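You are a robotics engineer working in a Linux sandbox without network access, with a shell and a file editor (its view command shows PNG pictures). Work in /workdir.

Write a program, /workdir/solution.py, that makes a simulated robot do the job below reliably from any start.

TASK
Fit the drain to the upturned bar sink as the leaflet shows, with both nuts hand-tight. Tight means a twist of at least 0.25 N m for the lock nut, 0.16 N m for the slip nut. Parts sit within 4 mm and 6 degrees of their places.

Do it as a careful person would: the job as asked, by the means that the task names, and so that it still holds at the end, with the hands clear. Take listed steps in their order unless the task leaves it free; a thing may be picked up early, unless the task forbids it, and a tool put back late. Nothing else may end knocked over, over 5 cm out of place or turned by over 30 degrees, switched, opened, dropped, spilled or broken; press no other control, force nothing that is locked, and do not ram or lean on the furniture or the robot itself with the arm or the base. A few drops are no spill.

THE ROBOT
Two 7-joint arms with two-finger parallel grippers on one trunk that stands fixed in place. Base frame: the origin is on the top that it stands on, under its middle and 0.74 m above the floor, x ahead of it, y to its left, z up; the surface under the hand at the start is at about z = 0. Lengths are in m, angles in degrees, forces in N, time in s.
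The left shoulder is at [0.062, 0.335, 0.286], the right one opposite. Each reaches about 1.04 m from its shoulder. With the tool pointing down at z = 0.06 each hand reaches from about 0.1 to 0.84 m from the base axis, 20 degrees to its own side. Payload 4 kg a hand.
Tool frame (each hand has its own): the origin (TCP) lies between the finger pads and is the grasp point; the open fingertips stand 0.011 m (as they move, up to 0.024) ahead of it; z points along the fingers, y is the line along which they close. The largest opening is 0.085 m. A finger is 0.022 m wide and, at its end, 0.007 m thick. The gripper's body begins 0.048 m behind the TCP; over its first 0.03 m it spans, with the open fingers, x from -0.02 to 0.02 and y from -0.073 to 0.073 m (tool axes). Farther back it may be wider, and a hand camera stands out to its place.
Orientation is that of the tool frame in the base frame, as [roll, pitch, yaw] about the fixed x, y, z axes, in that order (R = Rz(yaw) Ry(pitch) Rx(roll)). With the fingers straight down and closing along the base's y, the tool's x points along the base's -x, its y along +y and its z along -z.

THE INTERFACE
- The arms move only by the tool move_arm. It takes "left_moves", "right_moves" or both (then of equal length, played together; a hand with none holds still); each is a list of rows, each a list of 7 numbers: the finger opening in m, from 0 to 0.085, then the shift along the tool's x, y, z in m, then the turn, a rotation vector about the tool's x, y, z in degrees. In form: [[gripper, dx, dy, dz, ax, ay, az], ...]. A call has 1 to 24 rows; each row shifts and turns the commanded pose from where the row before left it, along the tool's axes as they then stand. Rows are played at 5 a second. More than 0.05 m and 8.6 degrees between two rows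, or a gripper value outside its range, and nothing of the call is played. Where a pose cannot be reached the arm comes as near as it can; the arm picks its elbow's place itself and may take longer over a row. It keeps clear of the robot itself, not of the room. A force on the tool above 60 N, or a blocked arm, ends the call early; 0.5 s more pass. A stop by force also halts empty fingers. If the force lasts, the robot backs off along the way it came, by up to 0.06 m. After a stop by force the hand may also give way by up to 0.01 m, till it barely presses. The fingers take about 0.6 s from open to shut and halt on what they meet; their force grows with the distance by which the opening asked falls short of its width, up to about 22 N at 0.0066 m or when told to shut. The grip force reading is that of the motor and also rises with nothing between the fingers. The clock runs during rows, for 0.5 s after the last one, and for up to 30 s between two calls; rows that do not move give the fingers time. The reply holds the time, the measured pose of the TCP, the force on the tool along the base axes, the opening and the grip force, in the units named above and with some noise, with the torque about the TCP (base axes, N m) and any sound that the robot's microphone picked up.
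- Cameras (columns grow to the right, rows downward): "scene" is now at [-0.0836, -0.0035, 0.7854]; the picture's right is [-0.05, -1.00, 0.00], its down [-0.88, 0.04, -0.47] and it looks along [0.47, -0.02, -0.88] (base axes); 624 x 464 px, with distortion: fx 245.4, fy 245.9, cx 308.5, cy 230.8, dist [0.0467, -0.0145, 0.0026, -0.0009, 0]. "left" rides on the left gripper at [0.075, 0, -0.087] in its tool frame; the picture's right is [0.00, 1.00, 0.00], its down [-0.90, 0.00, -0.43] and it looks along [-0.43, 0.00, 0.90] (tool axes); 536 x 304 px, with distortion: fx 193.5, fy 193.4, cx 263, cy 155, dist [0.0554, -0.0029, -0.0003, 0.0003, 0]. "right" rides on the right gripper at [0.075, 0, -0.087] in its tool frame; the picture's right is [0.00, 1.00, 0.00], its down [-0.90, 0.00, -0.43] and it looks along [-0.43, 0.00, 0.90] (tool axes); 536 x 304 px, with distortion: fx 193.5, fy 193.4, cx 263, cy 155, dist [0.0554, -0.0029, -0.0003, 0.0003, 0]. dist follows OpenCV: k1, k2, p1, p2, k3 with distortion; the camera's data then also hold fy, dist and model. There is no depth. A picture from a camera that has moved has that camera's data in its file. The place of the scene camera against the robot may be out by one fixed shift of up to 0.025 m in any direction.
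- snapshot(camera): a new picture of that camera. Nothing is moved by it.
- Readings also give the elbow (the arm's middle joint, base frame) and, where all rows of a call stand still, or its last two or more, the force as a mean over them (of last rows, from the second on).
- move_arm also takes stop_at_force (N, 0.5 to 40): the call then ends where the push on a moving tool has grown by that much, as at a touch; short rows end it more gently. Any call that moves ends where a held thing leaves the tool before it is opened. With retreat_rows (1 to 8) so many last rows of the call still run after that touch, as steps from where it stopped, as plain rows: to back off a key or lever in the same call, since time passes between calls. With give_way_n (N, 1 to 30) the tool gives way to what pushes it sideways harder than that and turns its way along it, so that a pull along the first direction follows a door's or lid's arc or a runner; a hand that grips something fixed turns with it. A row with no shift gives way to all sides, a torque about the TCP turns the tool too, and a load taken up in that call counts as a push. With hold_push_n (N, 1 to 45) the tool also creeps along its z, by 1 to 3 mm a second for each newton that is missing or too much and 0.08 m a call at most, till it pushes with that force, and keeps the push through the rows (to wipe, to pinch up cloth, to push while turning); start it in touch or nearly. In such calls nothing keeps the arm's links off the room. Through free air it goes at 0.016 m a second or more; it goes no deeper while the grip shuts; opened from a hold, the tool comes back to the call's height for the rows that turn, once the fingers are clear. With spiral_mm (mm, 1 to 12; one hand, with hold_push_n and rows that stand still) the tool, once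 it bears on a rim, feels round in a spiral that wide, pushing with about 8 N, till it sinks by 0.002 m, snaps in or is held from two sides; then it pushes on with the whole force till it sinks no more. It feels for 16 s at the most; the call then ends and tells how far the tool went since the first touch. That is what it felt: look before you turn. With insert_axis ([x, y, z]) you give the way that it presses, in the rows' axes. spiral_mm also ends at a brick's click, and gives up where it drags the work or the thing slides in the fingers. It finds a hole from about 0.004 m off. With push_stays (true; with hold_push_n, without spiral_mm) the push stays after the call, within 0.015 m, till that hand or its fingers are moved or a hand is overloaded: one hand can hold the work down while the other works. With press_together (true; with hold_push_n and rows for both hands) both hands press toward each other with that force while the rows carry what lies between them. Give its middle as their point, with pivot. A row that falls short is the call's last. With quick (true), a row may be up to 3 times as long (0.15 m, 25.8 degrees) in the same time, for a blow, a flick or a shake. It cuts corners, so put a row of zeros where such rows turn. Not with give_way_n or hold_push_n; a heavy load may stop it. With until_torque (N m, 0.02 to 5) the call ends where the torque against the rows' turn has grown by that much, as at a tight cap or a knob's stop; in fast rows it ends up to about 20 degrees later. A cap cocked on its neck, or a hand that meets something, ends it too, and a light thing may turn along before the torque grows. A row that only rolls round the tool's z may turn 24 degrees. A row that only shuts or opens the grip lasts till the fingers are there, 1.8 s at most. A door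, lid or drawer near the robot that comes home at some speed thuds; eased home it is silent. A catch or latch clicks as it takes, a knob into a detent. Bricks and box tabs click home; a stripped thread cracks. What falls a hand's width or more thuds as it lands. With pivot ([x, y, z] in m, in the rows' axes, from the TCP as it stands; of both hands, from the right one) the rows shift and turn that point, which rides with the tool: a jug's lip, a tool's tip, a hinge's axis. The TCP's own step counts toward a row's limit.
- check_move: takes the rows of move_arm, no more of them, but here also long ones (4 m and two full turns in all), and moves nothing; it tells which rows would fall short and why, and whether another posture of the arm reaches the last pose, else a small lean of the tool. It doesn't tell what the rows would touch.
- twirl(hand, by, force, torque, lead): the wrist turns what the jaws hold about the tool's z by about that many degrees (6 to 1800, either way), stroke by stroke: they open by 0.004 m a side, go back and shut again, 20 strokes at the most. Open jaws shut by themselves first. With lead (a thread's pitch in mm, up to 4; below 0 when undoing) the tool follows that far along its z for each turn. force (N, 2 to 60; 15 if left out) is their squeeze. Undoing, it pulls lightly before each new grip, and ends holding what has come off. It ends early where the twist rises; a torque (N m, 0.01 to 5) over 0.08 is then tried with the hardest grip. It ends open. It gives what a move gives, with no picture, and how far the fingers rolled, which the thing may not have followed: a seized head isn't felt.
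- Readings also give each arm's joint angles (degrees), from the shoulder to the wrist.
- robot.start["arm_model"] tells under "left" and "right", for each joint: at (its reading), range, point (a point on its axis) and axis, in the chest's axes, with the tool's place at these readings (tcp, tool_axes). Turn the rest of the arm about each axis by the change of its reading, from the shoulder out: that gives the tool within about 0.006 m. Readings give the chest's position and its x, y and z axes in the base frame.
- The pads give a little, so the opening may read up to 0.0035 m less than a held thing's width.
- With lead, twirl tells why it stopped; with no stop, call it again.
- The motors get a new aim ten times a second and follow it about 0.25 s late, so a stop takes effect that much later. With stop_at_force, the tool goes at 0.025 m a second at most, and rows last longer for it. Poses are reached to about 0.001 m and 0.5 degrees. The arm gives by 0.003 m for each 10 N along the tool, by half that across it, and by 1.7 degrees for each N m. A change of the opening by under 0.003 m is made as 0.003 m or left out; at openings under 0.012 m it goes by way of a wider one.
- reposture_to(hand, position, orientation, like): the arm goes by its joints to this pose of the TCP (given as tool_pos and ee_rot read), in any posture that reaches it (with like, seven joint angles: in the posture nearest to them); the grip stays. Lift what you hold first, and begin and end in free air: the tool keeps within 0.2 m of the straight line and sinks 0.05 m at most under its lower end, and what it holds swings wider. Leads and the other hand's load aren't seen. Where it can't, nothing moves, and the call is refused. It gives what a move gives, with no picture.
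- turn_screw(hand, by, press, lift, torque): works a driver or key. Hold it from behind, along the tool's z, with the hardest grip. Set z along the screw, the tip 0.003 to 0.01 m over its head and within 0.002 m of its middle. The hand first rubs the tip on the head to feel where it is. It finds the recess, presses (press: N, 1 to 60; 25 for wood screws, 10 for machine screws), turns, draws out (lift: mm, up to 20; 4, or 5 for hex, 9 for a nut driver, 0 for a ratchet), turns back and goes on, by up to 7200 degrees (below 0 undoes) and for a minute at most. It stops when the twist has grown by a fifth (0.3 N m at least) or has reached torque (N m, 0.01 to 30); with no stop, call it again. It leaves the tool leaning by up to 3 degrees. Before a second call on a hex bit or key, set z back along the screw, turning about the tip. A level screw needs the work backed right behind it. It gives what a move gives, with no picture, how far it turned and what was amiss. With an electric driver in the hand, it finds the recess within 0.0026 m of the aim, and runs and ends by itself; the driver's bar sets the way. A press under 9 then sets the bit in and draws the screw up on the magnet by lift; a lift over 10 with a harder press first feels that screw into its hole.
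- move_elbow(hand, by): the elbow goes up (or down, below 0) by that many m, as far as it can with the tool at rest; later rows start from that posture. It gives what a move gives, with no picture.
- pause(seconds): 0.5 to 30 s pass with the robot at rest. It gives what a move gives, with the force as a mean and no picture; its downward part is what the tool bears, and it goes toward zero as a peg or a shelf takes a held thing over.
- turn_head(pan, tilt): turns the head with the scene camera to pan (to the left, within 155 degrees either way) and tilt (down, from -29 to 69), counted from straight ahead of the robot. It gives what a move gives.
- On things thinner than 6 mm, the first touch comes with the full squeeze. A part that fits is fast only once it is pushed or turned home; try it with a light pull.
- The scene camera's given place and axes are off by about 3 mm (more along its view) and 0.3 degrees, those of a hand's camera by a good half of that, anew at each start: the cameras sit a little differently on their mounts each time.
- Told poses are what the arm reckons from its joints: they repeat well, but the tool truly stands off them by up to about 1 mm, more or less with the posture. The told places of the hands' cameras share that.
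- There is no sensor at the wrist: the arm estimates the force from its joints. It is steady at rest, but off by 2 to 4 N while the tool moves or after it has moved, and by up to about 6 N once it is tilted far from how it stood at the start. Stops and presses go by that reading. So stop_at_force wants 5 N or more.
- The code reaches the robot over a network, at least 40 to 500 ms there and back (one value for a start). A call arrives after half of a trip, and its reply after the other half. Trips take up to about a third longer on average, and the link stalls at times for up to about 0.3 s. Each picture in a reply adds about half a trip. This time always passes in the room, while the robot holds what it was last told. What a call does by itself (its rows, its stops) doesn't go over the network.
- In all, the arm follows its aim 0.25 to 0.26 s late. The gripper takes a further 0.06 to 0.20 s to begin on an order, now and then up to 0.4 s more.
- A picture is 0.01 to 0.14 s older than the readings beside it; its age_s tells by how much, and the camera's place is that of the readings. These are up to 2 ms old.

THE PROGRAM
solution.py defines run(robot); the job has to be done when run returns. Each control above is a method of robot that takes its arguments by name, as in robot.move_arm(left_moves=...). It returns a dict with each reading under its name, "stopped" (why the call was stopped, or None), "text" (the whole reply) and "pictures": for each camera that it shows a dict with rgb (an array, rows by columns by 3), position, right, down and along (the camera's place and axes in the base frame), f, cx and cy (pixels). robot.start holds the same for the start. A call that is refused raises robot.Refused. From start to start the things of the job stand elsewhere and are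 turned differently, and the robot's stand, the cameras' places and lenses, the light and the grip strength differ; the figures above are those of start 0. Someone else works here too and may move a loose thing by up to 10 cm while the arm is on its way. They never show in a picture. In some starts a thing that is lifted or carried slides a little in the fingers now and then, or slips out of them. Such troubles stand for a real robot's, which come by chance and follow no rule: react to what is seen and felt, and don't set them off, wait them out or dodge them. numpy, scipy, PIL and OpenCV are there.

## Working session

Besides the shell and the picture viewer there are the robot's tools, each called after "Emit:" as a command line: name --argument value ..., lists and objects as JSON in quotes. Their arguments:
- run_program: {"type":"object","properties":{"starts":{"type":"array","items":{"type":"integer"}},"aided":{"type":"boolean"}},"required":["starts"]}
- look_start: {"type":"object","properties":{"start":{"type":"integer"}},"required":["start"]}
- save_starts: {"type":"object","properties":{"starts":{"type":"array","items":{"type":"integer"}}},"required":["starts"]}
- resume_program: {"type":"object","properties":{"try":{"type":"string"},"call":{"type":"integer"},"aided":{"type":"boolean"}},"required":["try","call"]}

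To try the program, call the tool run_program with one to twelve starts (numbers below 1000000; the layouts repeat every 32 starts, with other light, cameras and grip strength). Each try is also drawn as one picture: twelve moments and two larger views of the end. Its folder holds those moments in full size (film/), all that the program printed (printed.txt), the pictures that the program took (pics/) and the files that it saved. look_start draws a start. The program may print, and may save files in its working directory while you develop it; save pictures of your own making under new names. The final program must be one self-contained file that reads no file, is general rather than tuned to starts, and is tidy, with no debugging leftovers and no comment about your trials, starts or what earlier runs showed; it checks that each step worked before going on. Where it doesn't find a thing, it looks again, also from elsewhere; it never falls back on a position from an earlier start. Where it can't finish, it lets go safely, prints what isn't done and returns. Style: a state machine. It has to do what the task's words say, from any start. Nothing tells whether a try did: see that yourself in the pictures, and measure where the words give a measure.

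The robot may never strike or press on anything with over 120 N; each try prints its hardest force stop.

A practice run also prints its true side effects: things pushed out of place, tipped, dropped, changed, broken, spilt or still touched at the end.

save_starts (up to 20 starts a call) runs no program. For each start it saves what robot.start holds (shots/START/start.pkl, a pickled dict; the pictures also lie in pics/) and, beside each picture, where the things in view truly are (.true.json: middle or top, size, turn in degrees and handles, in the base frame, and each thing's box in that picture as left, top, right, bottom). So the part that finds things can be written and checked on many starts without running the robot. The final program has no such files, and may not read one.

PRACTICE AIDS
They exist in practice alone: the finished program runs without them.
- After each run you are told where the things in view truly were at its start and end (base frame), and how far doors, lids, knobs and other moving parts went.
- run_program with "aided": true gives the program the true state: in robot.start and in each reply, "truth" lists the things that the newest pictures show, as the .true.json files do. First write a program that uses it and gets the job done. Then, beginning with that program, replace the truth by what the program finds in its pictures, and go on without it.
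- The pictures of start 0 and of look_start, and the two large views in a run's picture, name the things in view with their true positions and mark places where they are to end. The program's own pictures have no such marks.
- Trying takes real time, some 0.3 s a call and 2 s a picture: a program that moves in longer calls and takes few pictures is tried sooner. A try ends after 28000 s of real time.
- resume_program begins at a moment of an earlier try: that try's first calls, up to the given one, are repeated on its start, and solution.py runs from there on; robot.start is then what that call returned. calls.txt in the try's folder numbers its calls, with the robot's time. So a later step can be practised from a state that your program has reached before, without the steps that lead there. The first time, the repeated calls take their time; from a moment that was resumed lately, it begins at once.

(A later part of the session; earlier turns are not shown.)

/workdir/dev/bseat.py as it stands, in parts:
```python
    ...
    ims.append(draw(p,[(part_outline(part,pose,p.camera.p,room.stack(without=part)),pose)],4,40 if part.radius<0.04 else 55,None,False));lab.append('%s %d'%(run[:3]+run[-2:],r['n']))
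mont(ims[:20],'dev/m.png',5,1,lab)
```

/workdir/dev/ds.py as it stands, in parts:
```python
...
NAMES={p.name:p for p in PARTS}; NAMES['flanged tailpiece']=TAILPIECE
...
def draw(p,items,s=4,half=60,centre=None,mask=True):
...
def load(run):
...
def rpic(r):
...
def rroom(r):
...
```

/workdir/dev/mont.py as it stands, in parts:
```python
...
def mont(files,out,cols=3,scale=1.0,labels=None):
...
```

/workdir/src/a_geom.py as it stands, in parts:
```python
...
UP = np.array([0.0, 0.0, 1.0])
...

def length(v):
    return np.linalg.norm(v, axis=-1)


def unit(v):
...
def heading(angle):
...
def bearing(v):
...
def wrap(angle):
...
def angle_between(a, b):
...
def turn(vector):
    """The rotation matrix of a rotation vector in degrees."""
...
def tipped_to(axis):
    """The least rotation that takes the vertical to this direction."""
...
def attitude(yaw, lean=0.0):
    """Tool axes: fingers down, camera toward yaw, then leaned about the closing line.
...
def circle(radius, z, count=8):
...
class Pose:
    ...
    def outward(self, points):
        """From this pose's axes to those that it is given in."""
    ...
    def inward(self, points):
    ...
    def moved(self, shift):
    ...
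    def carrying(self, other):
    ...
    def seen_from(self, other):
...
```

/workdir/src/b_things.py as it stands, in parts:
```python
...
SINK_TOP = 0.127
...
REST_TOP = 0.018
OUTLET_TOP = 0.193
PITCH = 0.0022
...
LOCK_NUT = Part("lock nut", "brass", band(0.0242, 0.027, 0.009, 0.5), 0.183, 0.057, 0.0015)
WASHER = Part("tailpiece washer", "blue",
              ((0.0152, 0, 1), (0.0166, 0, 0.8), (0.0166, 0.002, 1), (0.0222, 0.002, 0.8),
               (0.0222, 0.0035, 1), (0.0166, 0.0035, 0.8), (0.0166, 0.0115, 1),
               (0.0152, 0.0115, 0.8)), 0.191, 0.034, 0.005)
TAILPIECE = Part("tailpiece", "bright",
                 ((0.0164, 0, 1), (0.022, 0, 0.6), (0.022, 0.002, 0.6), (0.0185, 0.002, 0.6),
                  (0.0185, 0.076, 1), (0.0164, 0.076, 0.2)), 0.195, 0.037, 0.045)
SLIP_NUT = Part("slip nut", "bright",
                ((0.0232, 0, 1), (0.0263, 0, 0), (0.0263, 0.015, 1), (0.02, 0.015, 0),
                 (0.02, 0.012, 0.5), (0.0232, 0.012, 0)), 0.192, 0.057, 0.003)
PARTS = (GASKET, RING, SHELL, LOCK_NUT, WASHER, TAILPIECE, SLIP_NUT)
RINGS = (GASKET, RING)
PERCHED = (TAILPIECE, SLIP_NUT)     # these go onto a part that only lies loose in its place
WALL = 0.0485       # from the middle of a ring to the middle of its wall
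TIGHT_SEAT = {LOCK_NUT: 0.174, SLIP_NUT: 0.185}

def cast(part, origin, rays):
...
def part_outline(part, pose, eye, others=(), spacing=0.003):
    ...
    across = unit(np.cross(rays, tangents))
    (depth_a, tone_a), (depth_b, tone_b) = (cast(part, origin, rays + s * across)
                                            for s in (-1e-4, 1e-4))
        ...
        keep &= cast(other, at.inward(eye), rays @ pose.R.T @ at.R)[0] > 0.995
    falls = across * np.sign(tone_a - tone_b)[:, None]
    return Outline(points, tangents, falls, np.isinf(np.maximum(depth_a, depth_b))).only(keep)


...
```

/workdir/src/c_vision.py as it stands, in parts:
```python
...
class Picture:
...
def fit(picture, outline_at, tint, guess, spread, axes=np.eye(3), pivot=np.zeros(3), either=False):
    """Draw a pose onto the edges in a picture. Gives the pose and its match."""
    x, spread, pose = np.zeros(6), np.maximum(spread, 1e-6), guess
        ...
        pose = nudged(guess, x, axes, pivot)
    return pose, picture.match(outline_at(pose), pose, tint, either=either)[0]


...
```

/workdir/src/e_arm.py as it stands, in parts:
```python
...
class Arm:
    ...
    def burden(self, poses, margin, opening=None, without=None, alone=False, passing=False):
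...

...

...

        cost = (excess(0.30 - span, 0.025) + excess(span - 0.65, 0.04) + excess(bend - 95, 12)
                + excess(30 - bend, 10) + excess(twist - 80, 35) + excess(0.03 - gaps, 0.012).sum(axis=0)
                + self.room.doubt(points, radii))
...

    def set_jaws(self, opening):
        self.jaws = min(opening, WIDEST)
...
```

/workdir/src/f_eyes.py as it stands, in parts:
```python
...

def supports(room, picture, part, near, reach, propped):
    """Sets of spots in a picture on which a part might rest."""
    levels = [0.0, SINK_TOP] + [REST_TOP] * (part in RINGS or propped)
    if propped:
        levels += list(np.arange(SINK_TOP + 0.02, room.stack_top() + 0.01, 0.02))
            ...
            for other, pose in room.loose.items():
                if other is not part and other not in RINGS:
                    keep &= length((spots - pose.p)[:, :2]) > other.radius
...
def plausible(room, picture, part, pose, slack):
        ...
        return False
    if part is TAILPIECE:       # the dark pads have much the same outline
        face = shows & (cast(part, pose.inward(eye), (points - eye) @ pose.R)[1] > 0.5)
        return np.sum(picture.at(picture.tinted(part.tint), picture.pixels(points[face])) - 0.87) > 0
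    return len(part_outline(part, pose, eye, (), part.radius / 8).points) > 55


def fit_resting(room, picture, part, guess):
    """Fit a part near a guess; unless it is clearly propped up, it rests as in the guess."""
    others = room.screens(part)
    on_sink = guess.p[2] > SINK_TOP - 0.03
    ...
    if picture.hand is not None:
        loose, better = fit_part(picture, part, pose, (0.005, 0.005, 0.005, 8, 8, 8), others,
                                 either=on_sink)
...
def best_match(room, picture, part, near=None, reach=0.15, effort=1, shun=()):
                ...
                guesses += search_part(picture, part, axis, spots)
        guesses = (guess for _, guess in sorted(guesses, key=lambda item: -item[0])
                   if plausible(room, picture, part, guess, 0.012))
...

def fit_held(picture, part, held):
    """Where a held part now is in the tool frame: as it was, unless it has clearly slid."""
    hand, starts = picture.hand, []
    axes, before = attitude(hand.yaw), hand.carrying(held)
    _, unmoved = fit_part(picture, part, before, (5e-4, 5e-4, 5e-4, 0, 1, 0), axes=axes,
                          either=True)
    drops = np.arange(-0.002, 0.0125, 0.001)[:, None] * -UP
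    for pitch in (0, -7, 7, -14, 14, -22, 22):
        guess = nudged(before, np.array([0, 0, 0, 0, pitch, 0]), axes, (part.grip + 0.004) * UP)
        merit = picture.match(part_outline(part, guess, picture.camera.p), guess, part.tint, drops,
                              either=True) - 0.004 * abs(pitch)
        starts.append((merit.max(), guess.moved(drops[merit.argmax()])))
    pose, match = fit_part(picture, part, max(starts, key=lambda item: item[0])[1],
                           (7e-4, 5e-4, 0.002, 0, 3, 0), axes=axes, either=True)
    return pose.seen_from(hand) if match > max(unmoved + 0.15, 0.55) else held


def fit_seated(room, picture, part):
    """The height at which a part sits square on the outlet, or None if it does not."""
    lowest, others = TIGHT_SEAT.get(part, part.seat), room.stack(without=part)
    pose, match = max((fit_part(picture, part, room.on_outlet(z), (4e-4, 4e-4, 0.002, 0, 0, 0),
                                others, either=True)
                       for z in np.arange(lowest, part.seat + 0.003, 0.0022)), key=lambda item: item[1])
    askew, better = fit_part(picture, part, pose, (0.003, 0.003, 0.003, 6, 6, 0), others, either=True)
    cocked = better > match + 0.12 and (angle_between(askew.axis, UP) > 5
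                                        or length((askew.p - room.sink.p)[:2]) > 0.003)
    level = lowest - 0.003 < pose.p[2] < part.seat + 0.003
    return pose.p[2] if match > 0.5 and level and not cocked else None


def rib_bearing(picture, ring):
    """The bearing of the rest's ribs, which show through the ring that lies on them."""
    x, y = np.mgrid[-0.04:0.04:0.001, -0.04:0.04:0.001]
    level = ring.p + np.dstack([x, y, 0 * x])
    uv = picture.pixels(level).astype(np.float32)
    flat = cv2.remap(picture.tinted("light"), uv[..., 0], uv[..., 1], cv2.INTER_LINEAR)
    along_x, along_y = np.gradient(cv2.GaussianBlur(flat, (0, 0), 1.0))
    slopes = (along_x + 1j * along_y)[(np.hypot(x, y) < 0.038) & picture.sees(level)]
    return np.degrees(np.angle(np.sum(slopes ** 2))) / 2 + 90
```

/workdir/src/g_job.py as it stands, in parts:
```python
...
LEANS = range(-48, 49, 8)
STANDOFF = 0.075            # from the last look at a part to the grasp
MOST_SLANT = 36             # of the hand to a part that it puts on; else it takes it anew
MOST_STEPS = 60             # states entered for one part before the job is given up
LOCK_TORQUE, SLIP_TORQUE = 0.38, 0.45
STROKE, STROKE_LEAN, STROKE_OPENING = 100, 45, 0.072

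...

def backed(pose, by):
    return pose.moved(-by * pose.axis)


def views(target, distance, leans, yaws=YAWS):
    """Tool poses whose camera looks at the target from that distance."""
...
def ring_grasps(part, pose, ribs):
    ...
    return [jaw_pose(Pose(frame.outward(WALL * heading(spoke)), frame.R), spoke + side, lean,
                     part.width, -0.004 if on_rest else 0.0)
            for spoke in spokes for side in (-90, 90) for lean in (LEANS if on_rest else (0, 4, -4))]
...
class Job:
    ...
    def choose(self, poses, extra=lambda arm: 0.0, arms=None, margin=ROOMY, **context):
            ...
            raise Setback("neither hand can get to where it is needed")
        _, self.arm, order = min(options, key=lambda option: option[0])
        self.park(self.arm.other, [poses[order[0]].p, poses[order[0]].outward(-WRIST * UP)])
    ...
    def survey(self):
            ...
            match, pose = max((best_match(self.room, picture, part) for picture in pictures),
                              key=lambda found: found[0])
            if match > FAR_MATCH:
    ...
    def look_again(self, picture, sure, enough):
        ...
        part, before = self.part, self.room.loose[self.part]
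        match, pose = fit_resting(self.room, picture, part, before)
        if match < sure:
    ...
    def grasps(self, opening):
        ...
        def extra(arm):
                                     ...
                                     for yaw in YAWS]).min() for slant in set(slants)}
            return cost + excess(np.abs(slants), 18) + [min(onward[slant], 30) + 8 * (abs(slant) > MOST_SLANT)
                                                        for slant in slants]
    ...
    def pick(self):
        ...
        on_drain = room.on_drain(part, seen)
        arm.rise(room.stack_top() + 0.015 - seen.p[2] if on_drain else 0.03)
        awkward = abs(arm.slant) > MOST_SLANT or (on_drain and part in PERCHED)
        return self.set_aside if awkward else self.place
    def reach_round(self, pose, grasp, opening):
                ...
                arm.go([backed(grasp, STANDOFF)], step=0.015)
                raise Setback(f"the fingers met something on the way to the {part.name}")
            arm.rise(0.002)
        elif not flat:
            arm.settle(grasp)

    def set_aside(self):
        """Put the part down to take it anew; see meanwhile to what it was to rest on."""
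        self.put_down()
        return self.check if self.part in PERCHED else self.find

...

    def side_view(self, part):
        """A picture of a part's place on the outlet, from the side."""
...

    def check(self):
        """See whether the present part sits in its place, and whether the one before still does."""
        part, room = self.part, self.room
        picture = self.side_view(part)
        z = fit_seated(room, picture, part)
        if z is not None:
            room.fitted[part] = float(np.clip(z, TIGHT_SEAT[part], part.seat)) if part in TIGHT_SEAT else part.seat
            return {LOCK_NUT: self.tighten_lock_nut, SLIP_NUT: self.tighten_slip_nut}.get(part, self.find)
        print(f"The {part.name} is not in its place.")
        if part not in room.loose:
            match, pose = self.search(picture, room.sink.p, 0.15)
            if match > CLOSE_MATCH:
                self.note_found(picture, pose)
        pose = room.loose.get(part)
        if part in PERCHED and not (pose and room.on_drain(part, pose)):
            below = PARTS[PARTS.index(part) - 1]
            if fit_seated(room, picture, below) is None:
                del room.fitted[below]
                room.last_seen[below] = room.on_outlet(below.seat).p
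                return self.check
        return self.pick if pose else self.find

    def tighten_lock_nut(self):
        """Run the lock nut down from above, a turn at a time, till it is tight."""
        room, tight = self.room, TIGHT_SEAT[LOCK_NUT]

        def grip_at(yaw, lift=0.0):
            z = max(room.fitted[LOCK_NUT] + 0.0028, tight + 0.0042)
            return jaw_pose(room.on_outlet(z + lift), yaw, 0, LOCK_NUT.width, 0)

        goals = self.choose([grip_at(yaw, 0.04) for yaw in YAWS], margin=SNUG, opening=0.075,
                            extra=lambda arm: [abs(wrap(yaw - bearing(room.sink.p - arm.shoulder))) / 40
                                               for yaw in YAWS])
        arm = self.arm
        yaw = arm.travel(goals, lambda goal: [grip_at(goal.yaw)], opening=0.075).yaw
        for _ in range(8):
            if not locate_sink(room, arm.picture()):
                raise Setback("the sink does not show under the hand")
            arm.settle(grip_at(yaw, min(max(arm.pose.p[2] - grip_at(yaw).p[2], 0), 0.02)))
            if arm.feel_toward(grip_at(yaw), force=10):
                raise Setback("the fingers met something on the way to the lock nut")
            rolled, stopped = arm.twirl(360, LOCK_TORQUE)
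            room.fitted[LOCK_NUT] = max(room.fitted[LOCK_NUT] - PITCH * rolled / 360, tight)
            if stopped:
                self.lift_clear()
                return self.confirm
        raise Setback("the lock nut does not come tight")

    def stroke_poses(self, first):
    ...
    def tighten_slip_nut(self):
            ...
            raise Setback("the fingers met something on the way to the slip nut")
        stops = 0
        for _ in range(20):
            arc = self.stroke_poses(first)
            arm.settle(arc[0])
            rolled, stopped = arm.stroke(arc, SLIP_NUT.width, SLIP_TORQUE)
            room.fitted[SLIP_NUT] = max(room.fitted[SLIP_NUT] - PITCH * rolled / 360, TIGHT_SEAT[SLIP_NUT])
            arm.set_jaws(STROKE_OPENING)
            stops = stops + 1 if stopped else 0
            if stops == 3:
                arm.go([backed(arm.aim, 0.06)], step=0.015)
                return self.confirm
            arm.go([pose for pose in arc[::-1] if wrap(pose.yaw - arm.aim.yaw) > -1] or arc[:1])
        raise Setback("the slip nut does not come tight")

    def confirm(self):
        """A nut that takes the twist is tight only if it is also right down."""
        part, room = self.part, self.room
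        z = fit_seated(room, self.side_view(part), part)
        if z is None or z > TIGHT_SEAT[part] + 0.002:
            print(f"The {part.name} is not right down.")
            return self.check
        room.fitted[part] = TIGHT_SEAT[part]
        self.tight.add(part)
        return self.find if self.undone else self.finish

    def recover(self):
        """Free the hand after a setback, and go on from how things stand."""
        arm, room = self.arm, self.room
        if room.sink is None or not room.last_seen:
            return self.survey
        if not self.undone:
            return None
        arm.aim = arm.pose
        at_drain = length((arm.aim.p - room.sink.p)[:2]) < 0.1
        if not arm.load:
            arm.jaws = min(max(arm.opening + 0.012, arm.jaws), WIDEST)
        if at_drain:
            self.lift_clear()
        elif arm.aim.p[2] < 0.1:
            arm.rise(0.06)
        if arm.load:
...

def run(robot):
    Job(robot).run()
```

```bash
cd /workdir; export OMP_NUM_THREADS=1 OPENBLAS_NUM_THREADS=1; python3 - <<'E'
import re
f='src/b_things.py'; s=open(f).read()
old=s[s.index("    (depth_a, tone_a), (depth_b, tone_b) = (cast"):s.index("    falls = across * np.sign")]
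new='''    sides = np.vstack([rays - 1e-4 * across, rays + 1e-4 * across])
    depth, tone = cast(part, origin, sides)
    for other, at in others:
        hidden = cast(other, at.inward(eye), sides @ pose.R.T @ at.R)[0] < 0.995 * depth
        depth[hidden], tone[hidden] = np.inf, 0.0
    (depth_a, depth_b), (tone_a, tone_b) = depth.reshape(2, -1), tone.reshape(2, -1)
    keep = np.abs(np.minimum(depth_a, depth_b) - 1) * length(rays) < 0.004
    keep &= np.abs(tone_a - tone_b) > 0.3
'''
s=s.replace(old,new); open(f,'w').write(s)
f='dev/ds.py'; s=open(f).read()
s+='''
def checked(run,r):
    if r['state'] not in('check','confirm') or r['hand'] is None: return None
    if int(run[:3])>=23 and r['state']=='check' and r['fitted']: return NAMES[list(r['fitted'])[-1]]
    return r['part'] and NAMES[r['part']]
RUNS=sorted(os.path.basename(os.path.dirname(f)) for f in glob.glob('/workdir/runs/*/log.pkl'))
'''
open(f,'w').write(s)
E
cat > dev/t.py <<'E'
from ds import *
for run in RUNS:
  for r in load(run):
    part=checked(run,r)
    if not part: continue
    t=r['truth'].get(part.name)
    if not t or t['centre'][2]<0.1: continue
    if part in TIGHT_SEAT and t['foot_top_z'][0]<part.seat-0.0005: continue
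    p=rpic(r);room=rroom(r); room.fitted.pop(part,None)
    if not locate_sink(room,p): continue
    others=room.stack(without=part)
    pose,m=fit_part(p,part,room.on_outlet(part.seat),(4e-4,4e-4,0.001,0,0,0),others,either=True)
    F=[]
    for ax in [UP]+[turn(10*heading(a))@UP for a in range(0,360,60)]:
        g=lying(part,room.on_outlet(part.seat).p,ax)
        q,b=fit_part(p,part,g,(0.003,0.003,0.003,6,6,0),others,either=True)
        F.append((b,q,room.depth_within(q.outward(part.cloud),part).max()))
    b,q,d=max(F,key=lambda x:x[0])
    print('%-16s'%part.name,run,r['n'],'true tilt',t['tilt'],'seated %.2f z %.1f'%(m,1000*(pose.p[2]-part.seat)),'free %.2f tilt %.0f off %s'%(b,angle_between(q.axis,UP),np.round(1000*(q.p-room.on_outlet(part.seat).p),1)))
E
python3 dev/t.py | sort
```

```text
friction ring    020_start1 89 true tilt 0 seated 0.89 z -0.2 free 0.87 tilt 3 off [-0.3 -1.3 -1.7]
friction ring    022_start2 116 true tilt 0 seated 0.91 z -1.4 free 0.89 tilt 2 off [-0.6  0.  -2. ]
friction ring    022_start7 98 true tilt 0 seated 0.91 z -0.9 free 0.91 tilt 2 off [ 0.1  0.9 -1.8]
friction ring    023_start1 108 true tilt 0 seated 0.90 z -0.6 free 0.86 tilt 2 off [-0.6 -1.4 -2. ]
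friction ring    023_start8 115 true tilt 10 seated 0.84 z -0.3 free 0.94 tilt 9 off [-0.8 -2.3  8. ]
lock nut         020_start1 201 true tilt 0 seated 0.49 z 1.7 free 0.68 tilt 4 off [ 1.5 -0.1  4.7]
lock nut         022_start2 203 true tilt 0 seated 0.53 z 1.4 free 0.71 tilt 5 off [ 0.7 -0.4  4.3]
lock nut         022_start7 193 true tilt 0 seated 0.53 z 1.2 free 0.62 tilt 2 off [0.4 1.2 3.7]
lock nut         023_start1 196 true tilt 0 seated 0.52 z 1.5 free 0.65 tilt 3 off [ 1.6 -0.4  4.2]
lock shell       020_start1 120 true tilt 0 seated 0.75 z -0.1 free 0.76 tilt 1 off [-0.3  0.3  0.1]
lock shell       022_start2 164 true tilt 0 seated 0.84 z -0.6 free 0.85 tilt 0 off [ 0.4  0.2 -1.3]
lock shell       022_start7 139 true tilt 0 seated 0.79 z -1.0 free 0.77 tilt 0 off [-0.1 -0.2 -1.6]
lock shell       023_start1 139 true tilt 0 seated 0.72 z -0.4 free 0.73 tilt 1 off [-0.4  0.5 -0.6]
lock shell       023_start8 166 true tilt 0 seated 0.75 z -0.9 free 0.72 tilt 0 off [-0.1  0.4 -1.4]
rubber gasket    020_start1 46 true tilt 0 seated 0.94 z 0.1 free 0.96 tilt 1 off [-1.   0.4 -0.6]
rubber gasket    022_start2 83 true tilt 0 seated 0.91 z -0.3 free 0.90 tilt 1 off [-0.9 -0.2 -0.6]
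rubber gasket    022_start7 64 true tilt 0 seated 0.90 z 0.1 free 0.93 tilt 1 off [-0.6  1.1 -0.6]
rubber gasket    023_start1 60 true tilt 0 seated 0.95 z -0.3 free 0.97 tilt 0 off [-1.5  0.4 -1.1]
rubber gasket    023_start8 74 true tilt 0 seated 0.84 z -0.4 free 0.83 tilt 1 off [-0.3 -0.4 -0.8]
slip nut         022_start2 349 true tilt 0 seated 0.81 z -0.6 free 0.89 tilt 8 off [-0.8  0.8  3. ]
slip nut         022_start7 442 true tilt 0 seated 0.57 z -0.0 free 0.70 tilt 5 off [-0.3 -0.   1.3]
slip nut         023_start1 371 true tilt 0 seated 0.83 z -1.0 free 0.84 tilt 2 off [-0.5 -0.7 -1.2]
tailpiece        022_start2 305 true tilt 0 seated 0.83 z 0.0 free 0.86 tilt 1 off [3.  0.9 1.4]
tailpiece        022_start7 396 true tilt 0 seated 0.75 z 0.0 free 0.82 tilt 1 off [-3.2 -0.5  1. ]
tailpiece        023_start1 341 true tilt 0 seated 0.82 z -0.7 free 0.84 tilt 1 off [-1.6 -0.7 -1.1]
tailpiece washer 020_start1 378 true tilt 0 seated 0.98 z -0.2 free 0.98 tilt 2 off [ 0.1  0.5 -0.4]
tailpiece washer 022_start2 271 true tilt 0 seated 0.96 z -0.3 free 0.97 tilt 1 off [-0.7 -0.2 -1.7]
tailpiece washer 022_start7 289 true tilt 7 seated 0.00 z -0.2 free 0.00 tilt 4 off [-0.1  0.3 -0.5]
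tailpiece washer 022_start7 322 true tilt 0 seated 0.97 z -0.7 free 0.97 tilt 1 off [-0.1  0.  -1.2]
tailpiece washer 023_start1 302 true tilt 0 seated 0.92 z -0.6 free 0.93 tilt 4 off [ 0.4  0.1 -0.7]
```

```bash
cd /workdir; export OMP_NUM_THREADS=1 OPENBLAS_NUM_THREADS=1; cat > dev/t.py <<'E'
from ds import *
ims=[];lab=[]
for run,n in (('020_start1',201),('022_start2',203),('022_start7',193),('023_start1',196)):
    r={r['n']:r for r in load(run)}[n]; part=LOCK_NUT
    p=rpic(r);room=rroom(r); room.fitted.pop(part,None); locate_sink(room,p)
    pose=room.on_outlet(0.183)
    o=part_outline(part,pose,p.camera.p,room.stack(without=part))
    ims.append(draw(p,[(o,pose)],6,33,None,False));lab.append(run)
    c=p.pixels(pose.p+0.0045*UP)
    q=rpic(r); q.bgr=np.repeat(np.clip(128+300*p.tinted('brass'),0,255).astype(np.uint8)[...,None],3,2)
    ims.append(draw(q,[(o,pose)],6,33,None,False));lab.append(run)
mont(ims,'dev/m.png',4,1,lab)
E
python3 dev/t.py | sort
```

```text
(no output)
```

View /workdir/dev/m.png

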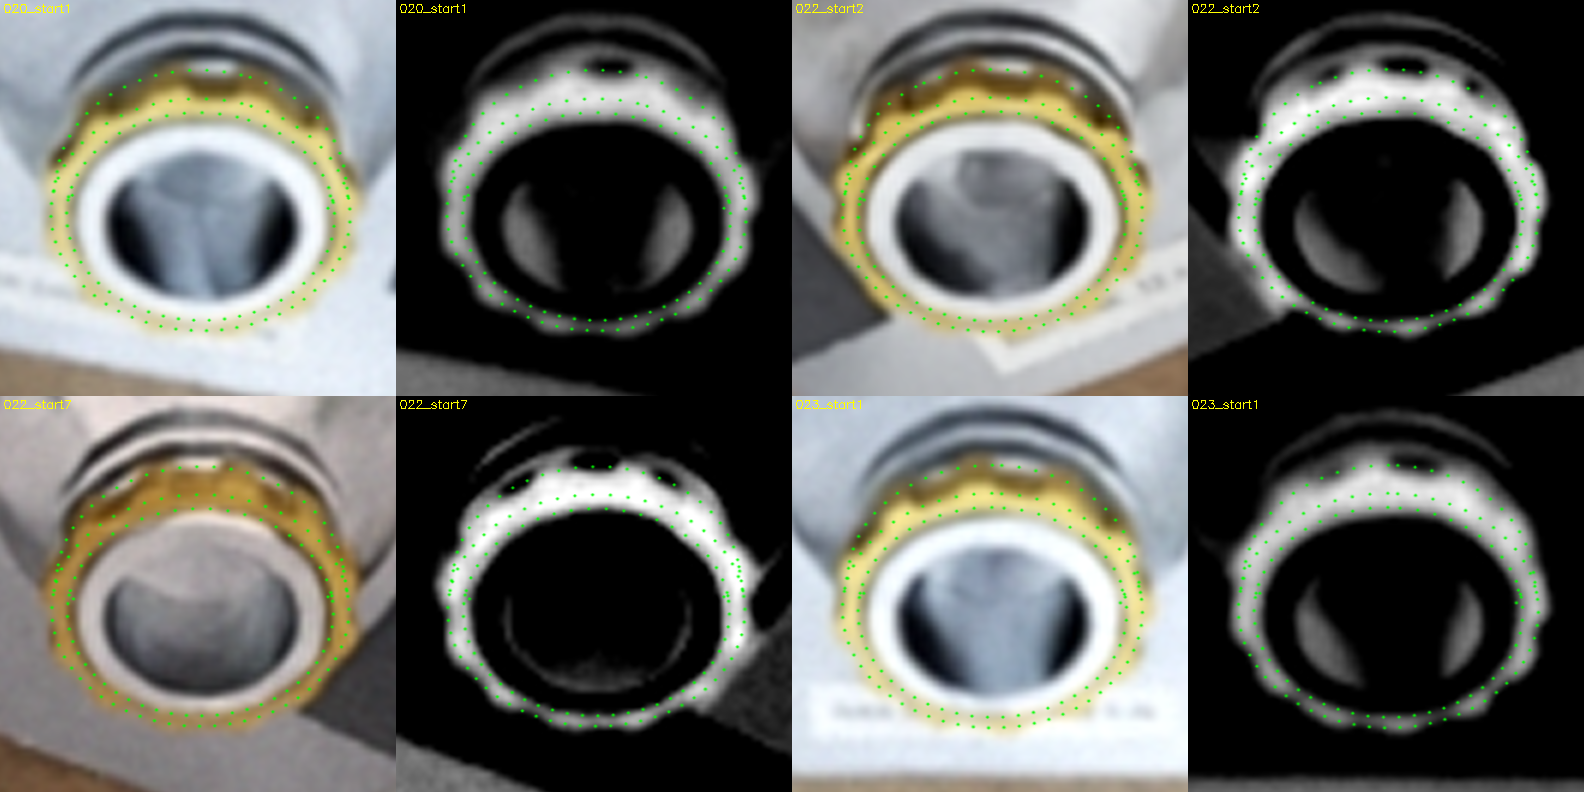

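```bash
cd /workdir; export OMP_NUM_THREADS=1 OPENBLAS_NUM_THREADS=1; cat > dev/t.py <<'E'
from ds import *
def free(picture,part,held,wide):
    hand, starts = picture.hand, []
    axes, before = attitude(hand.yaw), hand.carrying(held)
    _, unmoved = fit_part(picture, part, before, (5e-4, 5e-4, 5e-4, 0, 1, 0), axes=axes, either=True)
    slides = np.array([x*axes[:,0]-z*UP for x in np.arange(-wide,wide+1e-4,0.001) for z in np.arange(-0.002,0.0125,0.001)])
    for pitch in (0, -7, 7, -14, 14, -22, 22):
        guess = nudged(before, np.array([0, 0, 0, 0, pitch, 0]), axes, (part.grip + 0.004) * UP)
        merit = picture.match(part_outline(part, guess, picture.camera.p), guess, part.tint, slides, either=True) - 0.002 * abs(pitch)
        starts.append((merit.max(), guess.moved(slides[merit.argmax()])))
    pose, match = fit_part(picture, part, max(starts, key=lambda item: item[0])[1], (0.002, 5e-4, 0.002, 0, 3, 0), axes=axes, either=True)
    return pose,match,unmoved
for run in RUNS:
    for r in load(run):
        if not r['load'] or r['hand'] is None: continue
        part=NAMES[r['part']]; t=r['truth'].get(part.name)
        if not t: continue
        p=rpic(r); held=Pose(*r['held']); A=attitude(p.hand.yaw)
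        e=lambda pose:'%-18s %2.0f'%(np.round(1000*(pose.outward(part.height/2*UP)-t['centre'])@A,1),angle_between(pose.axis,UP))
        pose,m,u=free(p,part,held,0.01 if part in RINGS else 0.003)
        print('%-16s'%part.name,run[:3],run[-2:],'%3d'%r['n'],'lean %3.0f'%p.hand.lean,'true tilt',t['tilt'],'| prior',e(p.hand.carrying(held)),'%.2f'%u,'| free',e(pose),'%.2f'%m)
E
python3 dev/t.py | sort | awk '{k=$1 $2 $3 $4; c[k]++; if(c[k]<=2) print}'
```

```text
friction ring    020 t1  76 lean  16 true tilt 0 | prior [ 1.2 -0.3  0. ]    0 0.96 | free [-0.5 -0.3  0. ]    0 0.96
friction ring    020 t1  79 lean  16 true tilt 0 | prior [-0.6 -0.2 -0.2]    0 0.96 | free [-0.4 -0.5  0.4]    0 0.97
friction ring    022 t2 101 lean   8 true tilt 0 | prior [0.  1.3 0. ]       0 0.96 | free [1.4 0.8 0.2]       0 0.95
friction ring    022 t2 104 lean   8 true tilt 0 | prior [ 0.7  1.1 -0.6]    0 0.96 | free [ 1.4  0.7 -0.3]    1 0.95
friction ring    022 t7  84 lean  -9 true tilt 0 | prior [-0.7  0.6 -0.6]    0 0.94 | free [ 0.5  0.6 -0.4]    0 0.94
friction ring    022 t7  87 lean  -8 true tilt 0 | prior [-0.7  0.7 -0.8]    0 0.94 | free [ 0.2  0.7 -0.3]    0 0.94
friction ring    023 t1  99 lean   8 true tilt 0 | prior [ 1.  -0.1 -0.2]    0 0.95 | free [-0.1 -0.2  0. ]    0 0.94
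friction ring    023 t8 104 lean -16 true tilt 7 | prior [-7.  -1.3 -4. ]    0 0.14 | free [-1.3 -1.4  3.9]    7 0.70
friction ring    023 t8 107 lean -22 true tilt 4 | prior [-7.2 -0.8  5.2]    0 0.59 | free [-2.3 -1.2  4. ]    1 0.69
lock nut         020 t1 176 lean   4 true tilt 4 | prior [ 1.2  0.3 -3.4]    0 0.40 | free [-0.5  0.6  1.6]    2 0.61
lock nut         020 t1 179 lean   6 true tilt 6 | prior [-0.9  0.1  1.9]    0 0.62 | free [-1.9  0.1  2.9]    3 0.62
lock nut         022 t2 190 lean  -0 true tilt 0 | prior [-0.8  0.   0.1]    0 0.67 | free [-0.6 -0.2  0.3]    1 0.66
lock nut         022 t2 192 lean  -0 true tilt 0 | prior [-0.9  0.1  0.2]    0 0.67 | free [-0.6 -0.1  0.4]    1 0.67
lock nut         022 t7 179 lean -16 true tilt 0 | prior [ 0.1 -0.7 -0.4]    0 0.85 | free [-1.  -0.1 -1. ]    0 0.85
lock nut         022 t7 182 lean -16 true tilt 0 | prior [-0.2  0.   0.3]    0 0.85 | free [-1.7  0.7  0.4]    0 0.85
lock nut         023 t1 187 lean   0 true tilt 0 | prior [ 0.6 -0.   0.3]    0 0.60 | free [ 0.7  0.5 -0.6]    0 0.61
lock shell       020 t1 106 lean -16 true tilt 0 | prior [ 0.8 -0.2 -0.2]    0 0.85 | free [ 1.8 -0.3 -0.7]    1 0.84
lock shell       020 t1 108 lean -14 true tilt 2 | prior [ 0.4  0.9 -0.5]    0 0.82 | free [ 1.4  0.5 -0.8]    1 0.83
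lock shell       022 t2 150 lean  -0 true tilt 0 | prior [-0.1 -0.1 -0.1]    0 0.77 | free [-5.   0.2  4.9]    6 0.57
lock shell       022 t2 152 lean  -0 true tilt 0 | prior [-0.1 -0.1 -0.1]    0 0.77 | free [-5.   0.1  4.9]    6 0.58
lock shell       022 t7 125 lean   0 true tilt 0 | prior [-0.6 -0.1 -0.2]    0 0.80 | free [0.5 0.9 0.2]       0 0.80
lock shell       022 t7 127 lean   0 true tilt 0 | prior [-0.6 -0.  -0.2]    0 0.80 | free [0.5 0.9 0.2]       0 0.80
lock shell       023 t1 130 lean -16 true tilt 0 | prior [0.7 0.5 0.6]       0 0.84 | free [0.5 0.4 0.1]       1 0.84
lock shell       023 t8 157 lean  -8 true tilt 0 | prior [-0.8  0.  -0.1]    0 0.82 | free [-0.9  0.1 -0.3]    0 0.82
rubber gasket    020 t1  33 lean -15 true tilt 0 | prior [ 1.9 -0.4  0.9]    0 0.91 | free [ 0.9 -1.4  0.5]    0 0.91
rubber gasket    020 t1  36 lean -15 true tilt 1 | prior [-0.3 -0.3  1.6]    0 0.94 | free [ 1.  -1.1  0.7]    1 0.94
rubber gasket    022 t2  70 lean  16 true tilt 0 | prior [-0.6  0.6  0.5]    0 0.96 | free [ 1.2  0.1 -0.1]    0 0.96
rubber gasket    022 t2  72 lean  16 true tilt 0 | prior [-0.6  0.6  0.5]    0 0.96 | free [ 1.2  0.1 -0. ]    0 0.96
rubber gasket    022 t7  49 lean  -8 true tilt 0 | prior [-0.4 -0.7 -0. ]    0 0.94 | free [0.4 0.6 0.1]       0 0.94
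rubber gasket    022 t7  51 lean  -8 true tilt 0 | prior [-0.4 -0.7  0.1]    0 0.94 | free [0.4 0.6 0.1]       0 0.94
rubber gasket    023 t1  49 lean -16 true tilt 0 | prior [1.3 0.2 0. ]       0 0.79 | free [-0.3 -1.2  1.1]    0 0.94
rubber gasket    023 t8  66 lean  -0 true tilt 0 | prior [ 0.1  0.3 -0.6]    0 0.95 | free [-0.2  0.8 -0.3]    0 0.96
slip nut         022 t2 334 lean   8 true tilt 0 | prior [-0.2 -0.3  0.3]    0 0.66 | free [-1.8  0.8  2.9]    7 0.77
slip nut         022 t2 337 lean   8 true tilt 0 | prior [-1.  -0.2 -0.2]    0 0.76 | free [-2.2  0.6  1.7]    6 0.79
slip nut         022 t7 429 lean -16 true tilt 0 | prior [ 0.  -0.3  0.5]    0 0.78 | free [ 2.3  0.3 -1. ]    1 0.68
slip nut         022 t7 431 lean -16 true tilt 0 | prior [ 0.  -0.3  0.5]    0 0.80 | free [ 2.2  0.3 -1. ]    0 0.69
slip nut         023 t1 362 lean  -0 true tilt 0 | prior [ 2.4 -0.1 -0. ]    0 0.82 | free [2.1 0.1 1.2]       2 0.84
tailpiece        022 t2 291 lean  -8 true tilt 0 | prior [-0.9 -0.2  0.1]    0 0.73 | free [-1.7 -0.5  2.5]    1 0.78
tailpiece        022 t2 294 lean  -8 true tilt 0 | prior [-0.6  0.   0.3]    0 0.72 | free [-1.9 -0.5  2.8]    1 0.76
tailpiece        022 t2 296 lean  -8 true tilt 0 | prior [-0.6 -0.3 -0.3]    0 0.75 | free [-0.1 -0.9 -0.1]    1 0.76
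tailpiece        022 t7 383 lean   8 true tilt 0 | prior [ 0.2  0.2 -0.1]    0 0.77 | free [ 1.1 -0.3 -0.5]    1 0.79
tailpiece        022 t7 385 lean   8 true tilt 0 | prior [ 0.3 -0.1 -0.1]    0 0.77 | free [ 1.  -0.4 -0.3]    0 0.79
tailpiece        022 t7 387 lean   8 true tilt 0 | prior [-0.1 -0.8  0.4]    0 0.82 | free [ 0.7 -1.2 -0.2]    0 0.84
tailpiece        023 t1 333 lean -30 true tilt 2 | prior [2.  0.4 0.4]       0 0.78 | free [0.6 1.1 1.1]       2 0.80
tailpiece washer 020 t1 363 lean  16 true tilt 0 | prior [ 0.2 -0.7 -0.5]    0 0.98 | free [ 0.2 -0.9 -0.2]    1 0.98
tailpiece washer 020 t1 366 lean  16 true tilt 0 | prior [ 2.2 -0.8 -6.6]    0 0.88 | free [-0.  -1.4  0. ]    1 0.98
tailpiece washer 022 t2 256 lean  -0 true tilt 0 | prior [ 0.1 -0.3 -0.1]    0 0.83 | free [-2.1 -0.7  4.8]    5 0.88
tailpiece washer 022 t2 258 lean   0 true tilt 0 | prior [ 0.1 -0.3 -0.1]    0 0.86 | free [-2.  -0.7  4.5]    5 0.89
tailpiece washer 022 t7 282 lean -32 true tilt 0 | prior [ 1.1  0.2 -0.2]    0 0.92 | free [-2.3  1.   1.4]    1 0.95
tailpiece washer 022 t7 309 lean   0 true tilt 6 | prior [-0.2  0.2  3.7]    0 0.57 | free [-2.   0.7  5.4]   12 0.89
tailpiece washer 023 t1 293 lean -17 true tilt 1 | prior [ 0.7 -0.3 -0.2]    0 0.75 | free [-3.1 -0.2  3.3]    2 0.91
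```

```bash
cd /workdir; python3 - <<'E'
def sub(f,old,new,count=1):
    s=open(f).read(); assert old in s,(f,old); open(f,'w').write(s.replace(old,new,count))
def between(f,a,b,new):
    s=open(f).read(); i=s.index(a); j=s.index(b,i); open(f,'w').write(s[:i]+new+s[j:])
f='src/f_eyes.py'
sub(f,'''def supports(room, picture, part, near, reach, propped):
    """Sets of spots in a picture on which a part might rest."""
    levels = [0.0, SINK_TOP] + [REST_TOP] * (part in RINGS or propped)
''','''def supports(room, picture, part, near, reach, fallen, propped):
    """Sets of spots in a picture on which a part might rest."""
    levels = [0.0] + [SINK_TOP] * fallen + [REST_TOP] * (part in RINGS or propped)
''')
sub(f,"if other is not part and other not in RINGS:","if other is not part and other.tint == part.tint:")
sub(f,"supports(room, picture, part, near, reach, propped):\n            for place","supports(room, picture, part, near, reach, effort > 1, propped):\n            for place")
between(f,"    if part is TAILPIECE:       # the dark","\n\ndef fit_resting",'''    face = shows & (cast(part, pose.inward(eye), (points - eye) @ pose.R)[1] > 0.5)
    colour = picture.at(picture.colour, picture.pixels(points[face])).sum(axis=0) / max(face.sum(), 1)
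    if part.tint == "bright" and colour[2] < 0.72 * colour[1]:      # brass, not steel
        return False
    if part is TAILPIECE:       # the dark pads have much the same outline
        return colour[2] > 0.87
    return len(part_outline(part, pose, eye, (), part.radius / 8).points) > 55
''')
between(f,"def fit_held","def rib_bearing",'''def fit_held(picture, part, held):
    """Where a held part now is in the tool frame: as it was, unless it has clearly slid.

    A part between the jaws can only sink and pitch; a ring, pinched by its wall, can do more."""
    hand, ring, starts = picture.hand, part in RINGS, []
    axes, before = attitude(hand.yaw), hand.carrying(held)
    _, unmoved = fit_part(picture, part, before, (5e-4, 5e-4, 5e-4, 0, 1, 0), (), axes, True)
    slides = np.array([(x, 0, z) for x in range(-10 * ring, 10 * ring + 1, 2)
                       for z in range(-2, 13)]) @ axes.T / 1000
    for pitch, droop in itertools.product((0, -7, 7, -14, 14, -22, 22), (0, -8, 8) if ring else [0]):
        guess = nudged(before, np.array([0, 0, 0, droop, pitch, 0]), axes, (part.grip + 0.004) * UP)
        outline = part_outline(part, guess, picture.camera.p)
        merit = picture.match(outline, guess, part.tint, slides, True) - 0.004 * abs(pitch)
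        starts.append((merit.max(), guess.moved(slides[merit.argmax()])))
    spread = (0.003, 0.002, 0.003, 5, 5, 0) if ring else (7e-4, 5e-4, 0.002, 0, 3, 0)
    pose, match = fit_part(picture, part, max(starts, key=first)[1], spread, (), axes, True)
    return pose.seen_from(hand) if match > max(unmoved + (0.06 if ring else 0.15), 0.55) else held


def fit_seated(room, picture, part):
    """The pose of a part at its place on the outlet, square or cocked; None if it is not there."""
    seat, others = room.on_outlet(part.seat), room.stack(without=part)
    _, square = fit_part(picture, part, seat, (4e-4, 4e-4, 0.001, 0, 0, 0), others, either=True)
    if part in NUTS:        # turning squares a nut up
        return seat if square > 0.4 else None
    guesses = [lying(part, seat.p, axis) for axis in [UP, *unit(circle(0.18, 1, 6))]]
    pose, match = max((fit_part(picture, part, guess, (0.003, 0.003, 0.003, 6, 6, 0), others,
                                either=True) for guess in guesses), key=lambda item: item[1])
    if match > max(square + (0.04 if part in RINGS else 0.12), CLOSE_MATCH) and not seated(room, part, pose):
        return pose
    return seat if square > 0.55 else None


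def seated(room, part, pose):
    return (angle_between(pose.axis, UP) < 5 and pose.p[2] < part.seat + 0.003
            and length((pose.p - room.sink.p)[:2]) < 0.0035 and pose.p[2] > part.seat - 0.005)


''')
s=open(f).read().replace("key=lambda item: -item[0])","key=first, reverse=True)"); open(f,'w').write(s)
sub('src/a_geom.py','''def length(v):''','''def first(pair):
    return pair[0]


def length(v):''')
sub('src/b_things.py',"TIGHT_SEAT = {LOCK_NUT","NUTS = (LOCK_NUT, SLIP_NUT)\nTIGHT_SEAT = {LOCK_NUT")

f='src/e_arm.py'
sub(f,"excess(30 - bend, 10)","excess(35 - bend, 7)")
sub(f,'''    def set_jaws(self''','''    def withdraw(self):
        """Leave a low spot: upward, or backward if the robot's own body is above."""
        if self.can_follow([self.aim.moved(z * UP) for z in (0.03, 0.07, 0.12)]):
            self.rise(0.04)
        else:
            self.go([self.aim.moved(0.005 * UP), backed(self.aim, STANDOFF)], step=0.02)

    def set_jaws(self''')
sub(f,'''on the way


class Setback''','''on the way
STANDOFF = 0.075                # from the last look at a part to the grasp


def backed(pose, by):
    return pose.moved(-by * pose.axis)


class Setback''')
f='src/g_job.py'
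sub(f,"STANDOFF = 0.075            # from the last look at a part to the grasp\n","")
sub(f,'''def backed(pose, by):
    return pose.moved(-by * pose.axis)


''','')
E
grep -n "first" src/*.py | grep -v '"""' | head -40
```

```text
src/a_geom.py:22:def first(pair):
src/e_arm.py:41:        self.sense = 1 if name == "right" else -1       # of the first and the last joint
src/e_arm.py:138:    def sweep(self, first, last):
src/e_arm.py:140:        count = 1 + int(np.max(np.abs(last - first) / (7, 0.03, 0.04, 15, 10)))
src/e_arm.py:141:        return [self.from_polar(*step) for step in np.linspace(first, last, count + 1)[1:]]
src/e_arm.py:145:        first, last = self.polar(self.aim), self.polar(goal)
src/e_arm.py:147:        first[3] = wound + wrap(first[3] - wound)
src/e_arm.py:148:        high = max(first[2], last[2], 0.37)
src/e_arm.py:151:                {min(first[2] + rise, high) for rise in (0, 0.05, 0.11, 0.2, 1)},
src/e_arm.py:155:            stops = [np.array([*first[:2], start, *first[3:]]), np.array([*last[:2], end, *last[3:]])]
src/e_arm.py:158:            up = self.sweep(first, stops[0]) if start > first[2] else []
src/f_eyes.py:119:        guesses = (guess for _, guess in sorted(guesses, key=first, reverse=True)
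src/f_eyes.py:143:    pose, match = fit_part(picture, part, max(starts, key=first)[1], spread, (), axes, True)
src/g_job.py:476:    def stroke_poses(self, first):
src/g_job.py:479:                for yaw in np.linspace(first, first - STROKE, 15)]
src/g_job.py:488:        first = arm.travel(goals, lambda goal: self.stroke_poses(goal.yaw), opening=STROKE_OPENING).yaw
src/g_job.py:491:        arm.settle(backed(self.stroke_poses(first)[0], 0.05))
src/g_job.py:492:        if arm.feel_toward(self.stroke_poses(first)[0], force=10):
src/g_job.py:496:            arc = self.stroke_poses(first)
```

```bash
cd /workdir; cat > dev/ed.py <<'E'
def sub(f,old,new,count=1):
    f='/workdir/src/'+f; s=open(f).read(); assert old in s,(f,old); open(f,'w').write(s.replace(old,new,count))
def between(f,a,b,new):
    f='/workdir/src/'+f; s=open(f).read(); i=s.index(a); j=s.index(b,i) if b else len(s); open(f,'w').write(s[:i]+new+s[j:])
E
python3 - <<'E'
import sys; sys.path.insert(0,'dev')
from ed import *
sub('a_geom.py','''def first(pair):
    return pair[0]
''','''def rating(pair):
    """Pairs of a rating and a thing are compared by this."""
    return pair[0]
''')
sub('f_eyes.py','key=first','key=rating',9)
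# fits give (match, pose)
sub('c_vision.py','Gives the pose and its match.','Gives its match and the pose.')
sub('c_vision.py','return pose, picture.match(outline_at(pose), pose, tint, either=either)[0]','return picture.match(outline_at(pose), pose, tint, either=either)[0], pose')
f='f_eyes.py'
sub(f,'pose, match = fit_','match, pose = fit_',9)
sub(f,'loose, better = fit_part','better, loose = fit_part')
sub(f,'_, unmoved = fit_part','unmoved, _ = fit_part')
sub(f,'_, square = fit_part','square, _ = fit_part')
sub(f,'pose, match = max((fit_part','match, pose = max((fit_part')
sub(f,'key=lambda item: item[1])','key=rating)')
sub('e_arm.py','key=lambda item: item[0]','key=rating')
f='g_job.py'
sub(f,'key=lambda option: option[0]','key=rating')
sub(f,'key=lambda found: found[0]','key=rating')
sub(f,'-0.004 if on_rest else 0.0','-0.006 if on_rest else 0.0')
sub(f,'STROKE, STROKE_LEAN, STROKE_OPENING = 100, 45, 0.072','STROKE, STROKE_LEAN, STROKE_OPENING = 90, 45, 0.072')
sub(f,'excess(np.abs(slants), 18) +','excess(np.abs(slants), 11 if part in RINGS + (WASHER,) else 18) +')
sub(f,'''        arm.rise(room.stack_top() + 0.015 - seen.p[2] if on_drain else 0.03)
''','''        if not on_drain:
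            arm.withdraw()
        elif arm.feel_toward(arm.aim.moved(max(room.stack_top() + 0.015 - seen.p[2], 0.01) * UP), 12):
            arm.release(opening)
            raise Setback(f"the {part.name} does not come off the drain")
''')
between(f,'    def side_view','    def tighten_lock_nut','''    def check(self):
        """See whether the present part sits in its place, and whether the one before still does."""
        part, room = self.part, self.room
        room.loose.pop(part, None) if part in room.loose and room.on_drain(part, room.loose[part]) else None
        room.fitted[part] = part.seat       # so that the hand keeps clear of it
        try:
            picture = self.look(room.on_outlet(part.seat).p, 0.22, (-22, -12))
        finally:
            del room.fitted[part]
        if not locate_sink(room, picture):
            raise Setback("the sink does not show from the side")
        pose = None if part in room.loose else fit_seated(room, picture, part)
        if pose is None and part not in room.loose:
            match, pose = self.search(picture, room.sink.p, 0.15)
            pose = pose if match > CLOSE_MATCH else None
        if pose and seated(room, part, pose):
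            room.fitted[part] = part.seat
            return self.next_step()
        print(f"The {part.name} is not in its place.")
        if pose:
            self.note_found(picture, pose)
        if part in PERCHED and not (pose and room.on_drain(part, pose)):
            below = PARTS[PARTS.index(part) - 1]
            there = fit_seated(room, picture, below)
            if there is None or not seated(room, below, there):
                del room.fitted[below]
                room.last_seen[below] = room.on_outlet(below.seat).p
                return self.check
        return self.fetch if pose else self.find

    def next_step(self):
        if not self.undone:
            return self.finish
        if self.part not in self.room.fitted:
            return self.find
        return self.tighten_lock_nut if self.part is LOCK_NUT else self.tighten_slip_nut

    def fetch(self):
        """Choose how to deal with the present part where it was found."""
        part, pose = self.part, self.room.loose[self.part]
        round_outlet = length((pose.p - self.room.sink.p)[:2]) < 0.021 and pose.p[2] < OUTLET_TOP
        return self.press_ring if part in RINGS and round_outlet else self.pick

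    def press_ring(self):
        """Press the high side of a cocked ring down the outlet's cone, with the fingers shut."""
        part, room = self.part, self.room
        ring = room.loose.pop(part)
        spoke = bearing(-ring.axis)
        high = ring.p + tipped_to(ring.axis) @ ((WALL + 0.007) * heading(spoke))
        low = room.on_outlet(part.seat - 0.002).p + (WALL + 0.007) * heading(spoke)

        def path(yaw):
            return [Pose(point + fingertip(0) * UP, attitude(yaw))
                    for point in (np.array([*high[:2], OUTLET_TOP + 0.02]), high + 0.012 * UP, low)]

        goals = self.choose([path(spoke + side)[0] for side in (0, 180)], margin=SNUG, opening=0.002)
        yaw = self.arm.travel(goals, lambda goal: path(goal.yaw), opening=0.002).yaw
        for pose in path(yaw)[1:]:
            if self.arm.feel_toward(pose, force=12):
                break
        self.lift_clear()
        return self.check

''')
sub(f,'''            room.fitted[LOCK_NUT] = max(room.fitted[LOCK_NUT] - PITCH * rolled / 360, tight)
            if stopped:
                self.lift_clear()
                return self.confirm
        raise Setback("the lock nut does not come tight")
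''','''            if self.run_down(rolled) and stopped:
                self.tight.add(LOCK_NUT)
                self.lift_clear()
                return self.next_step()
        del room.fitted[LOCK_NUT]
        raise Setback("the lock nut does not come tight")
''')
sub(f,'''    def tighten_lock_nut''','''    def run_down(self, rolled):
        """Note that the present nut was turned. Tells whether it may be right down by now."""
        nut, fitted = self.part, self.room.fitted
        fitted[nut] = max(fitted[nut] - PITCH * rolled / 360, TIGHT_SEAT[nut])
        return fitted[nut] < TIGHT_SEAT[nut] + 0.003

    def tighten_lock_nut''')
between(f,'        stops = 0\n','def run(robot)','''        stops = 0
        for _ in range(26):
            arc = self.stroke_poses(first)
            arm.settle(arc[0])
            rolled, stopped = arm.stroke(arc, SLIP_NUT.width, SLIP_TORQUE)
            arm.set_jaws(STROKE_OPENING)
            # The torque reading drifts over a long swing, so only a prompt stop counts.
            stops = stops + 1 if self.run_down(rolled) and stopped and rolled < 40 else 0
            if stops == 2:
                self.tight.add(SLIP_NUT)
                arm.go([backed(arm.aim, 0.06)], step=0.015)
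                return self.finish
            arm.go([pose for pose in arc[::-1] if wrap(pose.yaw - arm.aim.yaw) > -1] or arc[:1])
        del room.fitted[SLIP_NUT]
        raise Setback("the slip nut does not come tight")

    def recover(self):
        """Free the hand after a setback, and go on from how things stand."""
        arm, room = self.arm, self.room
        if room.sink is None or not room.last_seen:
            return self.survey
        arm.aim = arm.pose
        at_drain = length((arm.aim.p - room.sink.p)[:2]) < 0.1
        if not arm.load:
            arm.set_jaws(max(arm.opening + 0.008, arm.jaws))
        if at_drain:
            self.lift_clear()
        elif arm.aim.p[2] < 0.1:
            arm.withdraw()
        if arm.load:
            return self.set_aside
        if self.part in NUTS and room.fitted.get(self.part, 1.0) < self.part.seat - 0.001:
            return self.next_step()
        return self.check if at_drain or self.part in room.fitted else self.find

    def finish(self):
        for arm in self.arms:
            self.park(arm)
        print("The drain is fitted and both nuts are tight.")

    def give_up(self):
        """Let go safely and say what is not done."""
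        try:
            if self.arm.load:
                self.put_down()
            for arm in self.arms if self.room.bounds is not None else ():
                self.park(arm)
        except Setback as setback:
            print(f"Setback: {setback}.")
        for part in self.undone:
            print(f"Not done: the {part.name} is not {'tight' if part in self.room.fitted else 'fitted'}.")


''')
E
grep -n "self.pick" src/g_job.py
```

```text
247:                return self.pick
316:            return self.pick
321:            return self.pick if there else self.find
462:        return self.press_ring if part in RINGS and round_outlet else self.pick
```

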